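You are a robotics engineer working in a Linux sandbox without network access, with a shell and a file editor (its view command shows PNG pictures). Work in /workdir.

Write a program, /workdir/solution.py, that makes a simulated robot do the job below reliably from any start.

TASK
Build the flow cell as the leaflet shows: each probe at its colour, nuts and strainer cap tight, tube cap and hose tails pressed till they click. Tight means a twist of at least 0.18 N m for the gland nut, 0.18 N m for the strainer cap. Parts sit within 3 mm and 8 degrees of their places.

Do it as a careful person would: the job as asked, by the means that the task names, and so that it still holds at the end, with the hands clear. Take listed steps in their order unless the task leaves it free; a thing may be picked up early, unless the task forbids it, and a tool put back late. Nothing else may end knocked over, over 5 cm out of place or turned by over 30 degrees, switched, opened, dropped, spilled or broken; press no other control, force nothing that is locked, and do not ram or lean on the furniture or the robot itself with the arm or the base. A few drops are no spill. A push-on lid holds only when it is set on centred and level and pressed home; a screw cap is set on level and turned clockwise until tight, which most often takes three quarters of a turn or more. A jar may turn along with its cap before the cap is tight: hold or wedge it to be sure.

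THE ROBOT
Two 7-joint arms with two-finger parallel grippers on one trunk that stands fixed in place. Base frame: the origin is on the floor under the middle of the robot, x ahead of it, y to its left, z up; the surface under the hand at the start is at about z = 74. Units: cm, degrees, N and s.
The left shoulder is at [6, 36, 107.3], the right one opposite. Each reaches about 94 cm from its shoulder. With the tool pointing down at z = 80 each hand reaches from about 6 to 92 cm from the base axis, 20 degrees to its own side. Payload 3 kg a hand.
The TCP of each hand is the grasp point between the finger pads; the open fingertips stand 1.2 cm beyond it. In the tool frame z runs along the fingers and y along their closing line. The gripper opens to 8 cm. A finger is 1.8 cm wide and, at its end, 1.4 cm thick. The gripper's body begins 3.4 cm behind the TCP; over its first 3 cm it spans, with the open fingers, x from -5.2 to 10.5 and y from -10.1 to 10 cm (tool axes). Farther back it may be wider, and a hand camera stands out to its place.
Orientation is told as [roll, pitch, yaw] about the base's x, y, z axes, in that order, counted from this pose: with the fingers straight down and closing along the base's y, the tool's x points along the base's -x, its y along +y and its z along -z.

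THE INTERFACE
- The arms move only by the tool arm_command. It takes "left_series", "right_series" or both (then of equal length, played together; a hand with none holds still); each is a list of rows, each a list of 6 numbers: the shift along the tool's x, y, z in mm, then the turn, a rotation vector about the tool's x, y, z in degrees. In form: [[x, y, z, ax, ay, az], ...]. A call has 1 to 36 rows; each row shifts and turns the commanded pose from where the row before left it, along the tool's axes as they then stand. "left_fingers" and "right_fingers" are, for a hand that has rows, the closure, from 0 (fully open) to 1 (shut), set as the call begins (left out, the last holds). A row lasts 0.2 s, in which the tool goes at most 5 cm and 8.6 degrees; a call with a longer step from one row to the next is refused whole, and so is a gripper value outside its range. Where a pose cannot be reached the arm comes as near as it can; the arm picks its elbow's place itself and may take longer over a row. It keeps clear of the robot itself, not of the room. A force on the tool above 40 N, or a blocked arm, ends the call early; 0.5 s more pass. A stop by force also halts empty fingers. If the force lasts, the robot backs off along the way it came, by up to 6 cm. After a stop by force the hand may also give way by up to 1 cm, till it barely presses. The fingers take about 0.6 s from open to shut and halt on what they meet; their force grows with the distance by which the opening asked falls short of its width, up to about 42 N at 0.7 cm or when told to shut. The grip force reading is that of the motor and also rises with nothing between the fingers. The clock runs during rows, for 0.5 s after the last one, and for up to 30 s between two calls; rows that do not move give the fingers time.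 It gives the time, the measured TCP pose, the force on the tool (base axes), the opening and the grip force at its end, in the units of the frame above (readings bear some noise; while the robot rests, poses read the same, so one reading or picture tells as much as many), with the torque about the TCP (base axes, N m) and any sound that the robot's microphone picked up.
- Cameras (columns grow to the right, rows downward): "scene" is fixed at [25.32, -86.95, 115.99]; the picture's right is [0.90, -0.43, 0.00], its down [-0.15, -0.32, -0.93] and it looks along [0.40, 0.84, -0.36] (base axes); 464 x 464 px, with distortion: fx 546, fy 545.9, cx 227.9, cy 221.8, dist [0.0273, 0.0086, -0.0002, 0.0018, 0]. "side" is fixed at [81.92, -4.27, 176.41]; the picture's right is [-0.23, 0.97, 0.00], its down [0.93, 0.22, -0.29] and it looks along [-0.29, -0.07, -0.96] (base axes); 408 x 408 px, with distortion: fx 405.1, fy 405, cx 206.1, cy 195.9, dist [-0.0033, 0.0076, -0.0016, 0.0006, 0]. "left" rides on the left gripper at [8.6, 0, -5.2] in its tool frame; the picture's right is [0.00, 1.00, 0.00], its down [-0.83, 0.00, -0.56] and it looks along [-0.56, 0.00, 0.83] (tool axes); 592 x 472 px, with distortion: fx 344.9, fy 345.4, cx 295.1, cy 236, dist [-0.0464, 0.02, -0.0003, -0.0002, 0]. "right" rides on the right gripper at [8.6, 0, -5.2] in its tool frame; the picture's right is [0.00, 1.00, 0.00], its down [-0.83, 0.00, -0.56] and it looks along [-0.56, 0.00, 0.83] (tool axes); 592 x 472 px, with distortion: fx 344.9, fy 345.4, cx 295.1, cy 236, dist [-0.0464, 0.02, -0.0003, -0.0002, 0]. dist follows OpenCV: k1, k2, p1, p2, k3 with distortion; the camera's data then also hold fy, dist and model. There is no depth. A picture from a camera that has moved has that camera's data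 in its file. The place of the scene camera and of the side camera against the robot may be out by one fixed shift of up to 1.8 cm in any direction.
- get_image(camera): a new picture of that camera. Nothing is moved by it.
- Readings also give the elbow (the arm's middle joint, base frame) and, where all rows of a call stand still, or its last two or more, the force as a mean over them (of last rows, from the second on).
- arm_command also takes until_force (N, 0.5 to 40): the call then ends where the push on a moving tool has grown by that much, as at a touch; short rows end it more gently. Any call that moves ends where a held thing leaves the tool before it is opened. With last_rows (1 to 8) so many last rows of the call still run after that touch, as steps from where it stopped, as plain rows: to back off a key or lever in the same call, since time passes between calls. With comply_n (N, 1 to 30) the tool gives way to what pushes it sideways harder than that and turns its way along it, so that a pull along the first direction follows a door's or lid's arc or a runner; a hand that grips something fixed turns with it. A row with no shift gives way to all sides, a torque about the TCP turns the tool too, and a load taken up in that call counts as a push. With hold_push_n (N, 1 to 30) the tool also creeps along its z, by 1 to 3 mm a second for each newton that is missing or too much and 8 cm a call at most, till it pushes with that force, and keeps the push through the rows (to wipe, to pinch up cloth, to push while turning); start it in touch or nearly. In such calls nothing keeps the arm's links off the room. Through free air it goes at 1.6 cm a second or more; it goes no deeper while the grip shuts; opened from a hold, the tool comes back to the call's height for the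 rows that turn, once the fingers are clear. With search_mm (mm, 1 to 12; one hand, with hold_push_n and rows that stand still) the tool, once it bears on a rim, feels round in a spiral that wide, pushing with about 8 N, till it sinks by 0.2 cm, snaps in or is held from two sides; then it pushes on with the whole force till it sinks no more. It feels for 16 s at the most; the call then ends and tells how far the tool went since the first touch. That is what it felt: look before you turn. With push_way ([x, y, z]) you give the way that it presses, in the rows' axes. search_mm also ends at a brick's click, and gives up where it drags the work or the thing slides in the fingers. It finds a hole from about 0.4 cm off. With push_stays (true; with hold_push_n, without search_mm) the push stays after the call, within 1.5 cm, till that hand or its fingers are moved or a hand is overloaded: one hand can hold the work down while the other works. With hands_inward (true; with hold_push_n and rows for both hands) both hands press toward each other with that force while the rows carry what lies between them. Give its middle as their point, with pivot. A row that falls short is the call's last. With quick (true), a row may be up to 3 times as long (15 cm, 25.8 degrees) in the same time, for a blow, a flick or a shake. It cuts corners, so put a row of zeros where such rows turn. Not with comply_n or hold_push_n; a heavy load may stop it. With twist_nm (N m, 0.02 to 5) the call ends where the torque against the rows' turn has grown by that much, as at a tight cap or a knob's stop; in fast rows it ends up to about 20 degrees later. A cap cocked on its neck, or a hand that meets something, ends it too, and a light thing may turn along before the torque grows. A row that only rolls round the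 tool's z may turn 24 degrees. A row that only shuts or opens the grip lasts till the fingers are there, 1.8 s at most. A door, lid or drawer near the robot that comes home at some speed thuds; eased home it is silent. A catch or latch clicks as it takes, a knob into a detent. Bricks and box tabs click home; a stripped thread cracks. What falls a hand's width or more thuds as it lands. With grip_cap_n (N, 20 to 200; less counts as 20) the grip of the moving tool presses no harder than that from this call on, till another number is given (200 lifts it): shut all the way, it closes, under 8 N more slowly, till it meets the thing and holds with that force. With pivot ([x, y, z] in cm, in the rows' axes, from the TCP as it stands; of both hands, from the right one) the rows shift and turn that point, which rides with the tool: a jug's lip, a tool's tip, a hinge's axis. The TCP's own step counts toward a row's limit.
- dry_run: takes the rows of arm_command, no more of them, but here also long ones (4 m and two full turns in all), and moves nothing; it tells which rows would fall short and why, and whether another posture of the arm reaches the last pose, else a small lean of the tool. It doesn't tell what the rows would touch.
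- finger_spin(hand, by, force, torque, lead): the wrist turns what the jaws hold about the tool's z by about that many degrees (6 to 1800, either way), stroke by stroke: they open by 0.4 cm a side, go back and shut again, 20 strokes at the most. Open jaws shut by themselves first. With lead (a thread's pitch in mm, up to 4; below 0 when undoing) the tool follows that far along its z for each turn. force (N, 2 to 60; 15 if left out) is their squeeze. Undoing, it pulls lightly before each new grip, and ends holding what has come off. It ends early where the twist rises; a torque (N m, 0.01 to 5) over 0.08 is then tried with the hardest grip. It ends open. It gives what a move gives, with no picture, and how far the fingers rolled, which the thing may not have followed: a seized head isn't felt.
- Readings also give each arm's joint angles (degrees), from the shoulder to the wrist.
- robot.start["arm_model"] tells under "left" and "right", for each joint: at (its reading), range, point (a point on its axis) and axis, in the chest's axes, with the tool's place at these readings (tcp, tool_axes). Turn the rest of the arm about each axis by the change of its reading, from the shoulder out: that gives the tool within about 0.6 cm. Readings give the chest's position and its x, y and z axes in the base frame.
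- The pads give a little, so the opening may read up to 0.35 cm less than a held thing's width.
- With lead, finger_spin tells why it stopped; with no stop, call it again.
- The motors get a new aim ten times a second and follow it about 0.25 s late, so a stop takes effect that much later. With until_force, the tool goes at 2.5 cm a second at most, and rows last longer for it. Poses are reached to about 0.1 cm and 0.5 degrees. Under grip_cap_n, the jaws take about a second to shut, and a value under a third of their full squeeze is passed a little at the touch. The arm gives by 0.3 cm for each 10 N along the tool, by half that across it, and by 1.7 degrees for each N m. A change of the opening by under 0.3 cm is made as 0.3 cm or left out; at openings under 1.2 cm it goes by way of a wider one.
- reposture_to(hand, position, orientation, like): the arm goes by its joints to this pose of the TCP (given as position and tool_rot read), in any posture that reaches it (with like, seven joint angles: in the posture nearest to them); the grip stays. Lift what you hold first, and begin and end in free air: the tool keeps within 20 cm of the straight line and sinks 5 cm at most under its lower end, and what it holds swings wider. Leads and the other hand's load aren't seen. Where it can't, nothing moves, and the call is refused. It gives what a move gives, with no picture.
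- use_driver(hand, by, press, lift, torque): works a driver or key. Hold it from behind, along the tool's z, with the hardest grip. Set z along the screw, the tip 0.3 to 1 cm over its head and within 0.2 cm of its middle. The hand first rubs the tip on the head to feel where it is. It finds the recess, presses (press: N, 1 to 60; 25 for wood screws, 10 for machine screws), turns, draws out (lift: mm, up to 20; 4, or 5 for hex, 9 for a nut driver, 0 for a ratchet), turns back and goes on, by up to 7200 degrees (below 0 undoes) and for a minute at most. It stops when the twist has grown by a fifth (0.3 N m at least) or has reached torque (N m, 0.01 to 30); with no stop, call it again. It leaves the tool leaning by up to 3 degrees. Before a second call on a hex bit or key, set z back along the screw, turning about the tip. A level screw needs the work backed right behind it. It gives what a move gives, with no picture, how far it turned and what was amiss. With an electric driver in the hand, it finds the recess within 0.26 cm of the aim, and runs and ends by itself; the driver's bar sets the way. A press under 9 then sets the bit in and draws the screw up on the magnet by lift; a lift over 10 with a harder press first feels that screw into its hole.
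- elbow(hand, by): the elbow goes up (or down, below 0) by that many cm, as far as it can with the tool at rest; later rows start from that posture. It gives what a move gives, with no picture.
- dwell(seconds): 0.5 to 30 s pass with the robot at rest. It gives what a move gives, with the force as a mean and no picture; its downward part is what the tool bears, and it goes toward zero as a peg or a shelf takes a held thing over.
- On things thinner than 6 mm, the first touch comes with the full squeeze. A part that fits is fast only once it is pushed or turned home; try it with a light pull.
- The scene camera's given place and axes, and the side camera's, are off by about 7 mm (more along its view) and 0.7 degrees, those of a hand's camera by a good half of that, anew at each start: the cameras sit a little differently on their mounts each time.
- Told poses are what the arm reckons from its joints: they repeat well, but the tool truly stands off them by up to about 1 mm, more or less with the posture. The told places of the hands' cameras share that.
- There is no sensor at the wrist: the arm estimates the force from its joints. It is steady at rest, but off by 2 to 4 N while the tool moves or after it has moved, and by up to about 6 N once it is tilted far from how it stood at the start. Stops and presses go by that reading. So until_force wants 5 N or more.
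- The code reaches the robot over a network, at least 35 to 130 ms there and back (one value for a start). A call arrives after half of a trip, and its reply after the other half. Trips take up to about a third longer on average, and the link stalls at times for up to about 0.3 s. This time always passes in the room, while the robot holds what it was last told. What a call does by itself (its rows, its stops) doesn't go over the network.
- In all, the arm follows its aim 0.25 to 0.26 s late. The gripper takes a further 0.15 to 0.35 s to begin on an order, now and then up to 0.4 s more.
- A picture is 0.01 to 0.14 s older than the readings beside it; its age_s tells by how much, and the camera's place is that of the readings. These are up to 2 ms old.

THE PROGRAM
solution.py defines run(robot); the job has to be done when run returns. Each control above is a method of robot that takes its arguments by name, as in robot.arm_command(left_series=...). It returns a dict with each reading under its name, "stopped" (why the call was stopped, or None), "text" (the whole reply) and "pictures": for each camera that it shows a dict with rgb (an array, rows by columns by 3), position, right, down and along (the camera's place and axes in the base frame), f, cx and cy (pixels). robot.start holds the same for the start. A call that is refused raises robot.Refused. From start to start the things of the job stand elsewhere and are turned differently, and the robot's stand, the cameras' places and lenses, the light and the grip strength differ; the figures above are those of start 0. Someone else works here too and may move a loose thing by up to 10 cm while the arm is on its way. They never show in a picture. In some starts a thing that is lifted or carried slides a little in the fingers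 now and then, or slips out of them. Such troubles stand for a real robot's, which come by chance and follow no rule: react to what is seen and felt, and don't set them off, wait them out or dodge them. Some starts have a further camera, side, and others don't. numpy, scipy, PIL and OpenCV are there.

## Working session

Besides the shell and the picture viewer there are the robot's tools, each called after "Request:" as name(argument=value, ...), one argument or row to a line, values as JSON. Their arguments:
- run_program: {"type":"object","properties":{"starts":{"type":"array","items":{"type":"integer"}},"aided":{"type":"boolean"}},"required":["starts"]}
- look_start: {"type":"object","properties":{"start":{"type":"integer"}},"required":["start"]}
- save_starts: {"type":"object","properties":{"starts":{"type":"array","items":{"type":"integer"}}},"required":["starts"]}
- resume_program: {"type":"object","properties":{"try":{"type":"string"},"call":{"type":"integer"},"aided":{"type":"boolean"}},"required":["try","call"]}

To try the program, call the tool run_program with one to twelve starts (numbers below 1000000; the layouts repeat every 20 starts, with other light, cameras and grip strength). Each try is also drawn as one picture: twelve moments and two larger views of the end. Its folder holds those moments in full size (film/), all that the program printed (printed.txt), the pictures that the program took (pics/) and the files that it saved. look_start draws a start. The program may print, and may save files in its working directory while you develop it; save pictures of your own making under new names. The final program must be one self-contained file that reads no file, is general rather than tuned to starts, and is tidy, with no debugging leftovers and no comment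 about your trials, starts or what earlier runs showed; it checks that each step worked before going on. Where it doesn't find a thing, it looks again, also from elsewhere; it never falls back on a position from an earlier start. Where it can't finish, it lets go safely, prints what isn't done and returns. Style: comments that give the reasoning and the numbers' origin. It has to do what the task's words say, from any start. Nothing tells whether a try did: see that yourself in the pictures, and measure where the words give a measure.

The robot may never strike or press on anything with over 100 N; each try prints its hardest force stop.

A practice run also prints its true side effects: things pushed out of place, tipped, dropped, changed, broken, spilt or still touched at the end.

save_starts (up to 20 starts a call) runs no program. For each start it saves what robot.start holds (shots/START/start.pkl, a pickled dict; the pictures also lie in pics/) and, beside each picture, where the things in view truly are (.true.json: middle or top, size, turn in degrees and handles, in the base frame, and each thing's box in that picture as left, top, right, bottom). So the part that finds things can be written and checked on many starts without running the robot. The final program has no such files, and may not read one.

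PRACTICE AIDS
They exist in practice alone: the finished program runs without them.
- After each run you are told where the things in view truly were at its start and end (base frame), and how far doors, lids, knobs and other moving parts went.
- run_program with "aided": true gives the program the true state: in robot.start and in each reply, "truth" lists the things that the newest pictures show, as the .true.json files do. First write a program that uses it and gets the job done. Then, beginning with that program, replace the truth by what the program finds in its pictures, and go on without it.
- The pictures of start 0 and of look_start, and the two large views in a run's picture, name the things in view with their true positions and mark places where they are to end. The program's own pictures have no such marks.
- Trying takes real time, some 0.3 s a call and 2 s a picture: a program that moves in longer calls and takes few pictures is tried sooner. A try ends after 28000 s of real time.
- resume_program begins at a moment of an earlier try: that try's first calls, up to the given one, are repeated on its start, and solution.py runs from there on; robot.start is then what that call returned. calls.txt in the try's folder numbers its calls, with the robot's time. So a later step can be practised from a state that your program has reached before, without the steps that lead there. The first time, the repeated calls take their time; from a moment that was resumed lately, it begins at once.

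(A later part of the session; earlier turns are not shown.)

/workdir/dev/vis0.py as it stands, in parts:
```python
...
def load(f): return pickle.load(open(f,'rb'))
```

```bash
cd /workdir; cat dev/vis0.py dev/fitblock.py dev/mont.py dev/short.sh
```

```text
import numpy as np, cv2, pickle
from scipy.spatial.transform import Rotation as Rot
R0=np.diag([-1.,1.,-1.])
def rot_of(rpy): return Rot.from_euler('xyz',rpy,degrees=True).as_matrix()@R0
def project(pic,P,pos=None,A=None):
    pos=pic['position'] if pos is None else pos
    A=np.array([pic['right'],pic['down'],pic['along']]) if A is None else A
    q=(P-pos)@A.T; x=q[...,0]/q[...,2]; y=q[...,1]/q[...,2]; k1,k2,p1,p2,k3=pic['dist']; r=x*x+y*y
    g=1+r*(k1+r*(k2+r*k3))
    return np.stack([pic['f']*(x*g+2*p1*x*y+p2*(r+2*x*x))+pic['cx'],pic['fy']*(y*g+p1*(r+2*y*y)+2*p2*x*y)+pic['cy']],-1)
def load(f): return pickle.load(open(f,'rb'))
import sys; sys.path.insert(0,'dev')
from vis0 import *
from scipy.optimize import least_squares
D0=dict(L=14,w=2.4,y0=0.9,zt=78.6,la=-1.45,lb=-0.55,lw=1.8,r0=0.97,z0=79.8,r1=0.88,z1=79.8,r4=1.07,z4=78.9,sy=-4.0,zs=77.3,rs=0.52,ro=1.0,zp=75.2,ix=8.8,iy=-4.1,iw=1.25,ih=0.55,px=14.5,py=6.0,pitch=6.0,ex=12.0,sx=12.0)
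def rect(x0,x1,y0,y1,z,sign,n=(8,3)):
    P=[];T=[]
    for (a,b,k) in (((x0,y0),(x1,y0),n[0]),((x1,y0),(x1,y1),n[1]),((x1,y1),(x0,y1),n[0]),((x0,y1),(x0,y0),n[1])):
        a=np.array(a);b=np.array(b)
        for t in (np.arange(k)+1)/(k+1): P.append([*(a+t*(b-a)),z]); T.append([*(sign*(b-a)/np.linalg.norm(b-a)),0])
    return np.array(P),np.array(T)
def circ(x,y,z,r,sign,n=20):
    a=np.arange(n)*2*np.pi/n
    return np.c_[x+r*np.cos(a),y+r*np.sin(a),np.full(n,z)],sign*np.c_[-np.sin(a),np.cos(a),0*a]
def model(d):
    F=[rect(-d['L'],d['L'],d['y0']-d['w'],d['y0']+d['w'],d['zt'],1,(40,6))]
    for i in(-1,0,1):
        F.append(rect(i*d['pitch']-d['lw'],i*d['pitch']+d['lw'],d['la'],d['lb'],d['zt'],-1)); F.append(circ(i*d['pitch'],d['y0'],d['z1'],d['r1'],-1))
    F.append(circ(-d['ex'],d['y0'],d['z0'],d['r0'],-1));F.append(circ(d['ex'],d['y0'],d['z4'],d['r4'],-1))
    for s in(-1,1):
        F.append(circ(s*d['sx'],d['sy'],d['zs'],d['rs'],-1,12));F.append(circ(s*d['sx'],d['sy'],d['zs'],d['ro'],1))
        F.append(rect(s*d['ix']-d['iw'],s*d['ix']+d['iw'],d['iy']-d['ih'],d['iy']+d['ih'],d['zp'],1,(6,3)))
    F.append(rect(-d['px'],d['px'],-d['py'],d['py'],d['zp'],-1,(30,12)))
    return np.vstack([f[0] for f in F]),np.vstack([f[1] for f in F]),np.concatenate([np.full(len(f[0]),i) for i,f in enumerate(F)])
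def place(P,b,vec=False):
    c,s=np.cos(b[2]),np.sin(b[2]); Q=P@np.array([[c,s,0],[-s,c,0],[0,0,1]])
    return Q if vec else Q+[b[0],b[1],0]
def campose(pic,he,slack=np.zeros(3)):
    A=np.array([pic['right'],pic['down'],pic['along']]); U,_,V=np.linalg.svd(A);A=U@V
    return pic['position']+he[:3]@A+slack,Rot.from_rotvec(he[3:]).as_matrix().T@A
def find(pic,P,T,pos,A,span):
    g=pic.setdefault('g',cv2.GaussianBlur(pic['rgb'].astype(np.float32).min(2),(0,0),0.6))
    u=project(pic,P,pos,A); t=project(pic,P+0.01*T,pos,A)-u; t/=np.linalg.norm(t,axis=1)[:,None]; n=np.c_[t[:,1],-t[:,0]]
    s=np.arange(-span-1,span+1.01,0.5)
    pr=0
    for k in(-1,0,1):
        q=(u[:,None]+s[None,:,None]*n[:,None]+k*t[:,None]).astype(np.float32); pr=pr+cv2.remap(g,q[...,0],q[...,1],cv2.INTER_LINEAR,borderValue=0)/3
    d=pr[:,2:]-pr[:,:-2]; s=s[1:-1]; k=np.argmax(d[:,1:-1]*np.exp(-0.5*(s[1:-1]/span)**2),1)+1; i=np.arange(len(k))
    a,b,c=d[i,k-1],d[i,k],d[i,k+1]; ok=(b>=a)&(b>=c)&(b>4); off=s[k]+0.25*(a-c)/np.minimum(a-2*b+c,-1e-6)
    ok&=(u[:,0]>8)&(u[:,0]<584)&(u[:,1]>8)&(u[:,1]<464)&~((u[:,1]>315)&(abs(u[:,0]-295)>115))
    return u+np.clip(off,-span,span)[:,None]*n,n,ok
def vis(P,G,cam,d):
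    ok=np.ones(len(P),bool)
    for z in (d['zt'],77.):
        t=(z-P[:,2])/(cam[2]-P[:,2]); q=P+t[:,None]*(cam-P); ok&=~((t>0.001)&(abs(q[:,0])<d['L']+.2)&(abs(q[:,1]-d['y0'])<d['w']+.2))
    pl=G==G.max(); ok&=~(pl&(((P[:,1]<-d['py']+.01)&(cam[1]<-d['py']))|((P[:,1]>d['py']-.01)&(cam[1]>d['py']))|((P[:,0]>d['px']-.01)&(cam[0]>d['px']))|((P[:,0]<-d['px']+.01)&(cam[0]<-d['px']))))
    bar=G==0; ok&=~(bar&(((P[:,1]<d['y0']-d['w']+.01)&(cam[1]<d['y0']-d['w']))|((P[:,1]>d['y0']+d['w']-.01)&(cam[1]>d['y0']+d['w']))|((P[:,0]>d['L']-.01)&(cam[0]>d['L']))|((P[:,0]<-d['L']+.01)&(cam[0]<-d['L']))))
    return ok
def solve(pics,b0,free,d=None,spans=(10,8,6,4,3,2,2),sig=0.03):
    d=dict(d or D0); n=len(pics); x=np.r_[b0,np.zeros(6),np.zeros(3*n),[d[k] for k in free]]; x0=x.copy()
    def un(x): 
        e=dict(d); e.update(zip(free,x[9+3*n:])); return e
    for it,span in enumerate(spans):
        e=un(x);P,T,G=model(e);obs=[]
        for i,p in enumerate(pics):
            pos,A=campose(p,x[3:9],x[9+3*i:12+3*i]); q,nn,ok=find(p,place(P,x),place(T,x,True),pos,A,span)
            ok&=vis(P,G,place(pos-[x[0],x[1],0],[0,0,-x[2]]),e); obs.append((q,nn,ok))
        def res(x,split=False):
            W=place(model(un(x))[0],x); r=[]
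            for i,(p,(q,nn,ok)) in enumerate(zip(pics,obs)):
                r.append(((project(p,W,*campose(p,x[3:9],x[9+3*i:12+3*i]))-q)*nn).sum(1)[ok])
            if split: return r
            r=np.concatenate(r); c=span/4; r=np.sign(r)*c*np.sqrt(np.log1p((r/c)**2))
            return np.r_[r,x[9:9+3*n]/sig,(x[9+3*n:]-x0[9+3*n:])*(100 if it<2 else 1),x[3:6]*1,x[6:9]*50]
        x=least_squares(res,x,max_nfev=8,x_scale='jac').x
    return x,un(x),res(x,True),obs
if __name__=='__main__':
    names='top top2 b-12 b-6 b0 b6 b12 c12 c0 c-12'.split()
    pics=[load(f'runs/003_start2/{n}.pkl')['pic'] for n in names]
    free=[k for k in D0 if k not in('px',)]
    x,d,r,obs=solve(pics,[57.7,-5.6,np.radians(170.6)],free)
    np.set_printoptions(precision=3,suppress=True,linewidth=150)
    print(x[:2],np.degrees(x[2]),x[3:6],np.degrees(x[6:9]));print(x[9:39].reshape(-1,3)); print({k:round(float(v),3) for k,v in d.items()}); print([(len(a),round(float(np.median(abs(a))),2)) for a in r])
    pickle.dump((x,d),open('dev/blk2.pkl','wb'))
    from mont import mont
    ims=[]
    for i in (1,4,7,9):
        im=cv2.resize(pics[i]['rgb'][:,:,::-1],None,fx=2,fy=2,interpolation=cv2.INTER_CUBIC); u=project(pics[i],place(model(d)[0],x),*campose(pics[i],x[3:9],x[9+3*i:12+3*i]))
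        for p,ok in zip(u,obs[i][2]): cv2.circle(im,tuple(((p*2+.5)*16).astype(int)),16,(0,255,0) if ok else (0,0,255),-1,cv2.LINE_AA,4)
        ims.append(im[:700])
    mont(ims,'v/m.png',2,0.85,True)
import sys,pickle,cv2,numpy as np
def load(f):
    if f.endswith('.pkl'):
        d=pickle.load(open(f,'rb')); return (d['pic'] if 'pic' in d else d)['rgb'][:,:,::-1]
    return cv2.imread(f)
def mont(files,out,cols=2,scale=1.5,rot=False,crop=None,gain=1.0):
    ims=[]
    for f in files:
        im=load(f) if isinstance(f,str) else f
        if crop: im=im[crop[1]:crop[3],crop[0]:crop[2]]
        if rot: im=im[::-1,::-1]
        im=cv2.resize(np.ascontiguousarray(im),None,fx=scale,fy=scale,interpolation=cv2.INTER_CUBIC if scale>=1 else cv2.INTER_AREA)
        im=np.clip(im*float(gain),0,255).astype(np.uint8)
        if isinstance(f,str): cv2.putText(im,f.split('/')[-1][:-4],(3,14),0,0.5,(0,255,255),1)
        ims.append(im)
    H=max(i.shape[0] for i in ims);W=max(i.shape[1] for i in ims)
    M=np.zeros((H*((len(ims)+cols-1)//cols),W*cols,3),np.uint8)
    for k,i in enumerate(ims): M[k//cols*H:k//cols*H+i.shape[0],k%cols*W:k%cols*W+i.shape[1]]=i
    cv2.imwrite(out,M)
if __name__=='__main__':
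    import argparse
    a=argparse.ArgumentParser();a.add_argument('files',nargs='+');a.add_argument('-o',default='v/m.png');a.add_argument('-c',type=int,default=2);a.add_argument('-s',type=float,default=1.5);a.add_argument('-r',action='store_true');a.add_argument('-k',type=int,nargs=4);a.add_argument('-g',type=float,default=1.)
    a=a.parse_args(); mont(a.files,a.o,a.c,a.s,a.r,a.k,a.g)
sed -E "s/\{'stopped in row[^}]*\}//; s/stopped in row ([0-9]+) \((left|right) hand\): the force on the tool changed by as much as was asked; the commanded pose now lies on the row's line, as far along as the tool got/TOUCH\1/; s/'stopped in row [^:]*: \"[^\"]*\"//; s/'stops so far': '[^']*'//; s/  +/ /g" "$@"
```

```bash
cd /workdir; ls runs/002_start0 runs/004_start1 runs/006_start2 runs/005_start4 shots/0 shots/0/pics; python3 dev/mont.py runs/004_start1/left_s0.pkl runs/004_start1/left_s1.pkl runs/004_start1/right_s0.pkl runs/004_start1/right_s1.pkl -r -s 1.3 -c 2 -o v/m.png
```

```text
runs/002_start0:
calls.txt
film
film.png
leaf00.pkl
leaf01.pkl
leaf02.pkl
leaf03.pkl
leaf10.pkl
leaf11.pkl
leaf12.pkl
leaf13.pkl
pics
printed.txt
solution.py

runs/004_start1:
calls.txt
film
film.png
hand-45.pkl
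hand0.pkl
hand135.pkl
hand45.pkl
hand90.pkl
left_c0.pkl
left_c1.pkl
left_c2.pkl
left_c3.pkl
left_s0.pkl
left_s1.pkl
pics
printed.txt
right_c0.pkl
right_c1.pkl
right_c2.pkl
right_c3.pkl
right_s0.pkl
right_s1.pkl
solution.py

runs/005_start4:
calls.txt
film
film.png
pics
printed.txt
solution.py

runs/006_start2:
acidity_done.pkl
acidity_hover.pkl
acidity_pre.pkl
calls.txt
cap_done.pkl
cap_hover.pkl
cap_pre.pkl
conductivity_done.pkl
conductivity_hover.pkl
conductivity_pre.pkl
end.pkl
film
film.png
float_done.pkl
float_hover.pkl
float_pre.pkl
left_c0.pkl
left_c1.pkl
left_c2.pkl
left_c3.pkl
left_cal.pk
lid_done.pkl
lid_hover.pkl
lid_pre.pkl
nut0_done.pkl
nut0_hover.pkl
nut0_pre.pkl
nut1_done.pkl
nut1_hover.pkl
nut1_pre.pkl
nut2_done.pkl
nut2_hover.pkl
nut2_pre.pkl
oxygen_done.pkl
oxygen_hover.pkl
oxygen_pre.pkl
pics
printed.txt
right_c0.pkl
right_c1.pkl
right_c2.pkl
right_c3.pkl
right_cal.pk
screen_done.pkl
screen_hover.pkl
screen_pre.pkl
seal0_done.pkl
seal0_hover.pkl
seal0_pre.pkl
seal1_done.pkl
seal1_hover.pkl
seal1_pre.pkl
seal2_done.pkl
seal2_hover.pkl
seal2_pre.pkl
solution.py
tube_done.pkl
tube_hover.pkl
tube_pre.pkl

shots/0:
pics
start.pkl

shots/0/pics:
000_left.json
000_left.png
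000_left.true.json
000_right.json
000_right.png
000_right.true.json
000_scene.json
000_scene.png
000_scene.true.json
000_side.json
000_side.png
000_side.true.json
```

View /workdir/v/m.png

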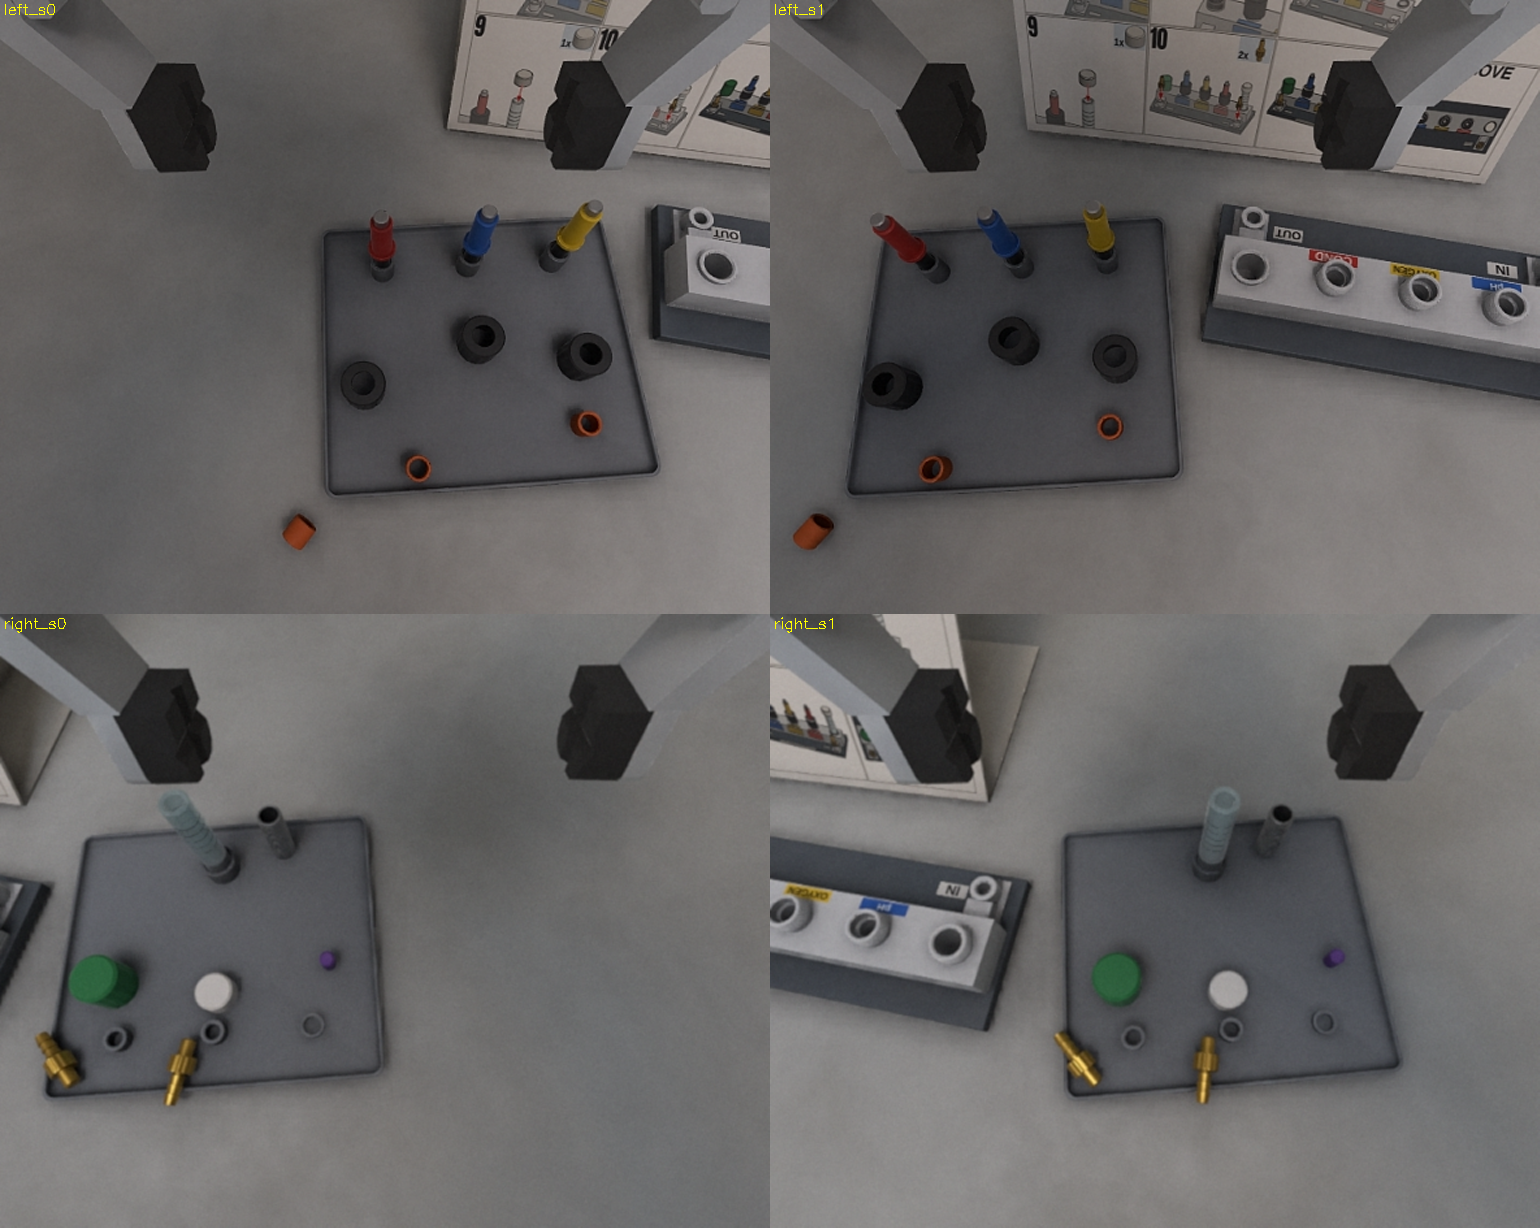

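View /workdir/start0/pics/000_scene.png

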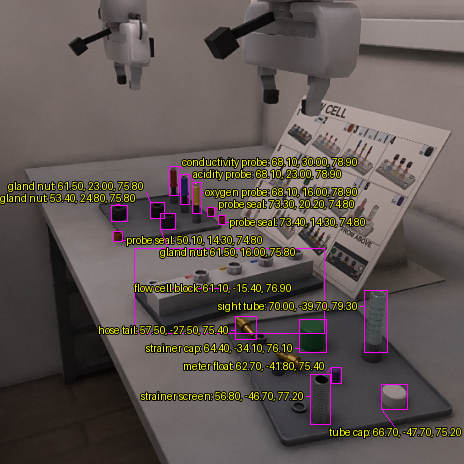

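```bash
cd /workdir; for s in 2 11 17; do echo == $s; sh dev/short.sh runs/006_start$s/printed.txt | grep -n -A9 -E "^(at cap|at nut2)" | cut -c1-260; done
```

```text
== 2
67:at nut2 t359 [ -3.3 -17.46 8.79] [0.3, -0.5, 76.7] F [-0.2, -0.9, 1.2] T [0.08, 0.04, 0.03] gap 4.61 0.0 
68- grip t361 [ -3.3 -17.47 8.78] [0.3, -0.5, 77.2] F [0.0, -0.9, 1.9] T [0.14, 0.08, -0.09] gap 0.0 27.7 
69- lifted t363 [ -3.28 -17.26 21.87] [0.2, -0.3, 77.3] F [-0.1, -0.6, 1.0] T [-0.02, -0.11, 0.04] gap 0.0 27.8 
70-hover nut2 t365 [7.08 5.01 9.04] [0.2, -0.3, 77.6] F [-0.5, -0.7, 1.3] T [0.11, -0.04, -0.07] gap 0.0 27.4 
71- down t374 [7.04 5.05 1.14] [0.2, -0.3, 77.6] F [1.1, -1.4, 1.8] T [0.08, 0.1, -0.1] gap 0.0 27.4 
72- search t386 [ 7.03 5.15 -6.91] [0.2, -0.3, 77.6] F [1.0, -0.8, 1.2] T [0.11, 0.13, 0.13] gap 0.0 28.3 
73- turn t388 [ 7.03 5.15 -6.91] [0.2, -0.3, 77.6] F [1.1, -0.8, 1.2] T [0.12, 0.13, 0.13] gap 0.0 28.0 
74- resync [0.02 0.1 0.1 ]
75- turn t392 [ 7.05 5.24 -6.83] [0.2, -0.3, 77.1] F [1.0, -0.5, 0.8] T [0.05, 0.09, 0.05] gap 0.0 26.1 
76- turn t397 [ 7.05 5.24 -6.83] [0.2, -0.3, 77.1] F [1.0, -0.5, 0.8] T [0.04, 0.09, 0.06] gap 0.0 26.8 
--
87:at cap t456 [-0.03 -0.04 -0.06] [0.2, 0.1, -0.1] F [-1.3, -0.5, 2.1] T [0.14, -0.02, -0.06] gap 4.83 0.1 
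88- grip t457 [-0.04 -0.05 -0.05] [0.2, 0.1, -0.1] F [-1.1, -0.5, 2.0] T [0.14, -0.02, -0.07] gap 3.26 35.3 
89- lifted t459 [-0.02 -0.02 13.76] [0.2, 0.2, -0.1] F [-2.0, -0.5, 0.3] T [0.11, -0.19, -0.07] gap 3.26 36.2 
90-hover cap t462 [-0.01 -0.02 1.5 ] [0.2, 0.1, -0.1] F [0.0, -0.4, 1.1] T [0.09, -0.02, -0.19] gap 3.26 35.8 
91- down t468 [ 0.06 -0.01 -1.88] [0.2, 0.1, -0.1] F [-0.4, -0.9, 0.3] T [0.12, -0.05, -0.1] gap 3.26 35.6 TOUCH19 
92- spin t533 [-0.07 -0.1 -2.13] [-0.2, 0.3, 0.1] F [-0.2, -1.0, 2.2] T [0.18, -0.06, 0.05] gap 5.06 0.0 {'fingers rolled': 720.0, 'strokes': 6}
93- spin t597 [-0.14 -0.09 -2.34] [0.0, 0.1, 10.3] F [-0.2, -0.7, 1.3] T [0.16, 0.09, -0.01] gap 5.06 0.1 the twist at the wrist rose to the torque asked for {'fingers rolled': 460.0, 'strokes': 7}
94- truth [('strainer screen', [69.4, -8.5, 78.5], 0), ('strainer cap', [69.4, -8.5, 80.0], 0)]
95-at tube t604 [ 0.09 -0.04 -0.04] [0.1, 0.0, 0.1] F [-0.4, -0.5, 1.6] T [-0.01, 0.0, 0.18] gap 3.36 0.0 
96- grip t606 [ 0.09 -0.04 -0.04] [0.1, 0.0, 0.1] F [-0.4, -0.4, 1.5] T [0.0, 0.01, 0.17] gap 1.98 36.3 
== 11
70:at nut2 t405 [ 0.09 -0.01 -0.1 ] [0.0, -0.1, -0.1] F [-0.6, 0.7, 1.1] T [-0.23, 0.09, 0.27] gap 4.58 0.1 {}
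71- grip t407 [ 0.09 0. -0.1 ] [0.0, -0.1, -0.1] F [-0.6, 0.7, 1.0] T [-0.24, 0.08, 0.27] gap 3.06 44.8 {}
72- lifted t408 [-0.02 0.01 14.35] [0.0, -0.1, -0.1] F [1.1, 1.5, 0.3] T [-0.39, 0.18, 0.15] gap 3.06 45.2 {}
73-hover nut2 t411 [0.01 0. 1.42] [0.0, -0.1, -0.1] F [1.5, 0.6, 1.1] T [-0.19, 0.21, 0.25] gap 3.06 44.5 {}
74- down t420 [ 0.02 0. -5.83] [0.1, -0.1, -0.1] F [1.8, 1.1, 0.8] T [-0.31, 0.04, 0.31] gap 3.04 43.9 TOUCH35 {, }
75- turn t424 [-0.06 -0.01 -5.88] [-0.1, -0.1, -144.4] F [-3.0, 0.2, 4.5] T [-0.18, 0.07, 0.07] gap 3.04 44.2 {}
76- resync [ 0.07 0.01 -0.18]
77- turn t435 [-0.05 -0.01 -6.14] [0.1, 0.0, -143.9] F [-2.9, 2.5, 5.0] T [-0.35, 0.03, -0.03] gap 3.03 45.1 {}
78- turn t447 [-0.04 -0.02 -6.25] [0.0, 0.0, -144.3] F [-2.2, 1.3, 4.3] T [-0.18, 0.01, -0.06] gap 3.09 45.1 {}
79- turn t455 [-0.13 0. -6.34] [1.0, -0.6, -0.8] F [-1.0, 1.0, 2.6] T [0.01, -0.14, 0.07] gap 3.11 45.0 stopped in row 2 (left hand): the torque grew by the amount asked; the commanded pose is now the measured one {, 'stopped in row 2 (left hand)': 'the torque
--
91:at cap t510 [ 0.71 -0.17 2.05] [-3.8, -2.2, -0.7] F [-0.3, 1.6, 4.3] T [-0.38, -0.15, -0.02] gap 4.8 0.1 stopped in row 4 (right hand): the force on the tool passed its limit at 40 N (the readings are from after the stop); the commanded pose is now the meas
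92- grip t512 [0.47 0.24 1.74] [-5.7, -3.6, -0.4] F [-1.9, 0.8, 34.1] T [-2.06, -0.54, -0.1] gap 0.0 34.9 {}
93- lifted t514 [ 0.01 -0.05 13.68] [-2.7, -1.8, -0.3] F [-0.7, -0.1, 1.4] T [0.0, -0.22, -0.11] gap 0.0 35.0 {}
94-hover cap t517 [-0.18 -0.01 2.07] [0.9, 0.0, 0.3] F [-0.8, -0.4, 2.8] T [0.03, -0.25, 0.1] gap 0.0 34.3 {}
95- down t523 [-0.16 0.11 -2.27] [0.9, 0.0, 0.3] F [0.3, -0.2, 1.7] T [-0.03, -0.23, 0.12] gap 0.0 34.6 {}
96- spin t525 [-0.17 0.11 -2.28] [0.9, 0.0, 0.3] F [0.2, -0.1, 1.4] T [-0.04, -0.22, 0.12] gap 0.0 34.6 the jaws are shut, and hold nothing {, 'fingers rolled': 0.0, 'strokes': 0}
97- spin t527 [-0.17 0.11 -2.28] [0.9, 0.0, 0.3] F [0.5, 0.0, 1.8] T [-0.06, -0.19, 0.12] gap 0.0 35.1 the jaws are shut, and hold nothing {, 'fingers rolled': 0.0, 'strokes': 0}
98- truth [('strainer screen', [58.4, 4.2, 78.5], 0)]
99- resync [ 0.03 -0.08 -0.12]
100-at tube t535 [-0.07 0.09 0.03] [0.0, 0.1, 0.1] F [-0.8, -0.2, 1.8] T [0.02, -0.11, 0.04] gap 3.41 0.0 {}
== 17
66:at nut2 t385 [ 0.09 0.04 -0.02] [0.0, -0.2, -0.1] F [-0.2, -0.5, 0.8] T [-0.01, -0.12, -0.02] gap 4.56 0.0 
67- grip t387 [ 0.07 0.03 -0.01] [0.1, -0.2, -0.1] F [1.0, -0.1, 0.1] T [0.06, -0.03, 0.0] gap 3.04 41.3 
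68- lifted t389 [-0.04 0. 14.37] [0.1, -0.1, 0.0] F [-0.4, 1.2, -0.5] T [0.0, 0.19, 0.04] gap 3.04 41.0 
69-hover nut2 t391 [-0.01 -0.01 1.52] [0.1, -0.2, -0.1] F [-0.2, 1.3, 1.0] T [0.23, 0.3, 0.05] gap 3.04 41.2 
70- down t400 [ 0.19 -0.04 -5.75] [-0.2, -0.4, -0.1] F [2.8, -1.4, 1.0] T [-0.04, -0.14, 0.11] gap 3.02 40.6 TOUCH35 
71- turn t403 [-0.15 -0.12 -5.81] [0.1, -0.1, -143.9] F [-5.2, -0.2, 6.2] T [-0.07, -0.09, -0.04] gap 3.02 40.3 
72- resync [ 0.15 0.13 -0.16]
73- turn t414 [ 0.03 -0.02 -6.01] [0.1, 0.1, -144.3] F [-2.1, 0.7, 3.0] T [-0.05, -0.19, -0.07] gap 3.09 40.8 
74- turn t423 [ 0.01 -0.03 -6.19] [0.3, 0.1, -144.2] F [-3.4, 0.0, 3.2] T [-0.22, -0.21, 0.01] gap 3.09 41.1 
75- resync [ 0.03 0.05 -0.16]
--
87:at cap t491 [0.11 0.04 0.02] [-0.2, -0.1, -0.1] F [-0.5, 0.5, -0.9] T [0.15, -0.14, 0.02] gap 4.8 0.0 
88- grip t493 [0.11 0.05 0.03] [-0.2, -0.1, -0.1] F [-0.5, 0.4, -0.9] T [0.16, -0.16, 0.01] gap 3.28 41.0 
89- lifted t494 [ 0. 0.06 13.75] [-0.2, -0.1, -0.1] F [0.7, -0.4, -1.6] T [0.2, 0.06, -0.13] gap 3.28 41.2 
90-hover cap t498 [0.05 0.01 1.44] [-0.2, -0.1, 0.0] F [0.2, 0.3, -0.4] T [0.03, 0.07, -0.08] gap 3.28 40.7 
91- down t503 [ 0.1 -0.1 -1.71] [-0.2, -0.1, -0.1] F [0.2, -0.2, -0.6] T [-0.01, 0.06, -0.01] gap 3.28 40.6 TOUCH17 
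92- spin t555 [-0.16 -0.12 -1.73] [-0.5, -0.1, 79.7] F [-1.9, 1.4, -0.1] T [-0.14, -0.15, -0.14] gap 1.47 0.1 the grip shut on nothing {'fingers rolled': 460.0, 'strokes': 4}
93- spin t557 [-0.13 -0.12 -1.75] [-0.5, -0.1, 79.6] F [0.5, 0.8, -1.6] T [-0.17, -0.04, -0.1] gap 0.0 30.7 the jaws are shut, and hold nothing {'fingers rolled': 0.0, 'strokes': 0}
94- truth [('strainer screen', [46.3, -0.1, 78.5], 0), ('strainer cap', [46.3, -0.1, 80.3], 0)]
95- resync [-0.13 0.06 0.17]
96-at tube t566 [-0.05 -0.14 -0.07] [0.2, -0.3, 0.0] F [-0.1, 0.3, -0.4] T [-0.13, 0.06, 0.15] gap 3.42 0.1 
```

```bash
cd /workdir; python3 dev/mont.py shots/{0..19}/pics/000_scene.png -s 0.7 -c 5 -o v/m.png
```

```text
(no output)
```

View /workdir/v/m.png

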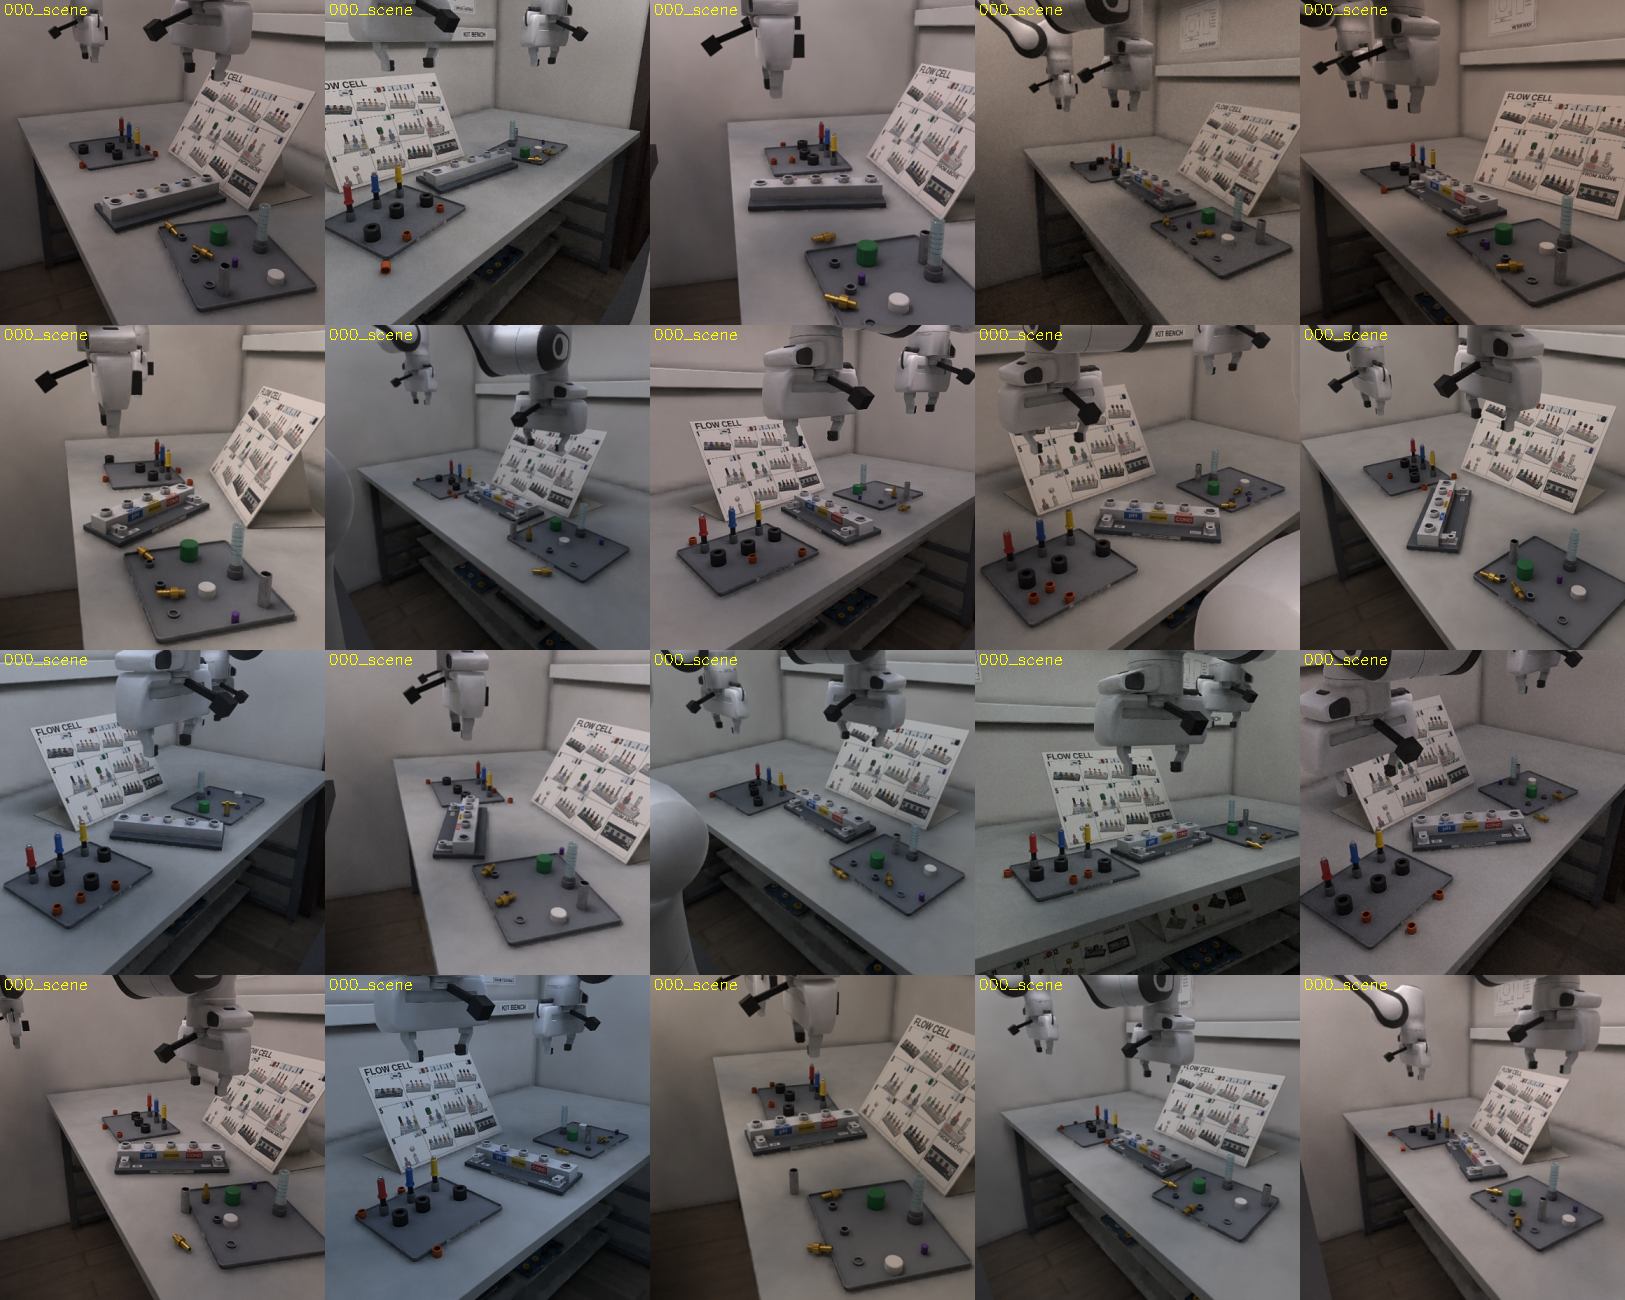

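```bash
cd /workdir; df -h . | tail -1; du -sh runs; ls runs/006_start2/pics | head -8; python3 - <<'E'
import pickle,json
d=pickle.load(open('runs/006_start2/nut0_hover.pkl','rb'))
print({k:v for k,v in d['last'].items() if k not in('truth','text')})
print({k:v for k,v in d['pic'].items() if k!='rgb'})
s=pickle.load(open('shots/5/start.pkl','rb'))
print(s['arm_model'])
for k in range(20):
    T={}
    for c in ('scene','side','left','right'):
        try: j=json.load(open(f'shots/{k}/pics/000_{c}.true.json'))
        except Exception: continue
        for t in (j if isinstance(j,list) else j.get('things',j)):
            if t['name'] in('hose tail','flow cell block'): T[t['name']]=(t['centre'],t['yaw'],t['tilt'])
    print(k,T)
E
```

```text
/dev/vda        252G  1.8G   80G   3% /
308M	runs
000_left.json
000_left.png
000_right.json
000_right.png
000_scene.json
000_scene.png
000_side.json
000_side.png
{'stopped': None, 'time_s': 175.9, 'left_position': [63.53, -7.27, 89.68], 'left_tool_rot': [0.2, -0.1, -0.1], 'left_ft_force': [0.7, -0.2, 0.4], 'left_ft_torque': [0.02, 0.09, -0.09], 'left_finger_gap': 3.04, 'left_finger_force': 36.4, 'left_joint angles': [30.1, 41.5, 8.8, 83.8, -7.3, 55.3, 40.8], 'left_elbow': [28.82, 21.3, 125.6], 'right_position': [41.96, -47.98, 99.96], 'right_tool_rot': [0.0, 0.0, 0.0], 'right_ft_force': [-0.8, -1.1, 0.7], 'right_ft_torque': [0.15, -0.02, -0.04], 'right_finger_gap': 8.0, 'right_finger_force': 0.0, 'right_joint angles': [-4.9, -24.7, -13.8, 154.8, -7.6, 49.5, -12.6], 'right_elbow': [-0.1, -37.5, 139.4], "left joints allow a turn about the tool's z of": [270.0, -90.0], 'chest position': [-0.01, 0.01, 107.3], 'chest axes': [[1.0, 0.0, 0.0], [0.0, 1.0, 0.0], [0.0, 0.0, 1.0]]}
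{'position': array([54.91, -7.21, 94.88]), 'right': array([0.0033, 1.    , 0.0048]), 'down': array([ 0.8259, -0.0055,  0.5638]), 'along': array([ 0.5638,  0.0021, -0.8259]), 'f': 344.9, 'cx': 295.1, 'cy': 236.0, 'fy': 345.4, 'dist': array([-0.0464,  0.02  , -0.0003, -0.0002,  0.    ]), 'model': 'radial', 'age_s': 0.042}
{'left': {'at': [4.64, 4.75, 2.03, 124.9, -0.22, 50.34, 6.82], 'range': [[-164.0, 164.0], [-99.0, 99.0], [-164.0, 164.0], [6.0, 174.0], [-164.0, 164.0], [-33.0, 179.0], [-209.0, 119.0]], 'point': [[6.0, 36.0, 0.0], [6.0, 36.0, 0.0], [8.61, 35.79, 31.49], [16.77, 34.83, 30.81], [51.36, 30.74, 12.66], [51.36, 30.74, 12.66], [60.1, 29.7, 1.96]], 'axis': [[0.0, 0.0, -1.0], [0.0809, 0.9967, 0.0], [-0.0825, 0.0067, -0.9966], [0.116, 0.9932, -0.0029], [-0.7646, 0.0912, 0.6381], [0.1185, 0.993, 0.0001], [-0.0003, -0.0001, 1.0]], 'slides': [False, False, False, False, False, False, False], 'tcp': [60.11, 29.7, -8.04], 'tool_axes': [[-1.0, -0.0003, -0.0003], [-0.0003, 1.0, 0.0001], [0.0003, 0.0001, -1.0]]}, 'right': {'at': [11.15, -15.6, 7.56, 147.2, 2.74, 48.28, 16.63], 'range': [[-164.0, 164.0], [-99.0, 99.0], [-164.0, 164.0], [6.0, 174.0], [-164.0, 164.0], [-33.0, 179.0], [-209.0, 119.0]], 'point': [[6.0, -36.0, 0.0], [6.0, -36.0, 0.0], [-2.34, -37.64, 30.44], [5.18, -35.06, 32.64], [37.8, -24.91, 13.25], [37.8, -24.91, 13.25], [46.23, -22.39, 2.55]], 'axis': [[0.0, 0.0, 1.0], [-0.1933, 0.9811, 0.0], [-0.2638, -0.052, 0.9632], [-0.316, 0.9481, -0.0354], [0.7155, 0.2136, -0.6652], [-0.2859, 0.9583, 0.0003], [0.0003, 0.0004, -1.0]], 'slides': [False, False, False, False, False, False, False], 'tcp': [46.24, -22.38, -7.45], 'tool_axes': [[-1.0, 0.0003, -0.0003], [0.0003, 1.0, 0.0004], [0.0003, 0.0004, -1.0]]}}
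0 {'flow cell block': ([61.1, -15.4, 76.9], -176.0, 0), 'hose tail': ([57.5, -27.5, 75.4], -160.0, 96)}
1 {'flow cell block': ([65.9, 3.2, 76.9], 79.0, 0), 'hose tail': ([55.3, -16.8, 75.5], -133.0, 86)}
2 {'flow cell block': ([57.7, -5.6, 76.9], 171.0, 0), 'hose tail': ([55.0, -24.5, 74.9], -85.0, 90)}
3 {'flow cell block': ([70.0, -6.0, 76.9], -89.0, 0), 'hose tail': ([61.4, -27.1, 75.4], 177.0, 86)}
4 {'flow cell block': ([66.2, -6.0, 76.9], -89.0, 0), 'hose tail': ([56.7, -23.9, 74.9], 176.0, 90)}
5 {'flow cell block': ([57.0, -4.6, 76.9], 32.0, 0), 'hose tail': ([52.1, -22.8, 75.4], -57.0, 96)}
6 {'flow cell block': ([70.4, 3.0, 76.9], -90.0, 0), 'hose tail': ([59.9, -20.0, 76.7], -90.0, 0)}
7 {'flow cell block': ([59.9, 6.8, 76.9], 170.0, 0), 'hose tail': ([49.0, -16.0, 74.9], 164.0, 90)}
8 {'flow cell block': ([59.5, -4.6, 76.9], -143.0, 0), 'hose tail': ([52.5, -23.8, 75.5], -45.0, 85)}
9 {'flow cell block': ([58.0, 7.6, 76.9], 50.0, 0), 'hose tail': ([53.7, -18.3, 75.4], 26.0, 90)}
10 {'flow cell block': ([59.0, 8.5, 76.9], 25.0, 0), 'hose tail': ([52.2, -11.1, 76.7], -90.0, 0)}
11 {'flow cell block': ([53.8, -6.8, 76.9], -108.0, 0), 'hose tail': ([54.0, -28.4, 75.4], 131.0, 90)}
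12 {'flow cell block': ([67.7, -6.7, 76.9], -93.0, 0), 'hose tail': ([49.6, -29.0, 74.9], 176.0, 90)}
13 {'flow cell block': ([70.0, 13.8, 76.9], -83.0, 0), 'hose tail': ([54.8, -6.2, 75.1], 179.0, 72)}
14 {'flow cell block': ([61.1, -5.9, 76.9], -133.0, 0), 'hose tail': ([50.0, -23.9, 74.9], -82.0, 90)}
15 {'flow cell block': ([65.6, -1.4, 76.9], -24.0, 0), 'hose tail': ([63.8, -21.8, 76.7], -103.0, 0)}
16 {'flow cell block': ([59.8, 3.7, 76.9], -173.0, 0), 'hose tail': ([58.3, -13.7, 74.9], -86.0, 90)}
17 {'flow cell block': ([58.4, -0.5, 76.9], 3.0, 0), 'hose tail': ([56.7, -27.9, 75.4], -83.0, 90)}
18 {'flow cell block': ([69.6, -7.9, 76.9], -90.0, 0), 'hose tail': ([61.8, -26.9, 75.5], -68.0, 84)}
19 {'flow cell block': ([65.3, 3.3, 76.9], -105.0, 0), 'hose tail': ([57.6, -18.6, 75.4], 126.0, 90)}
```

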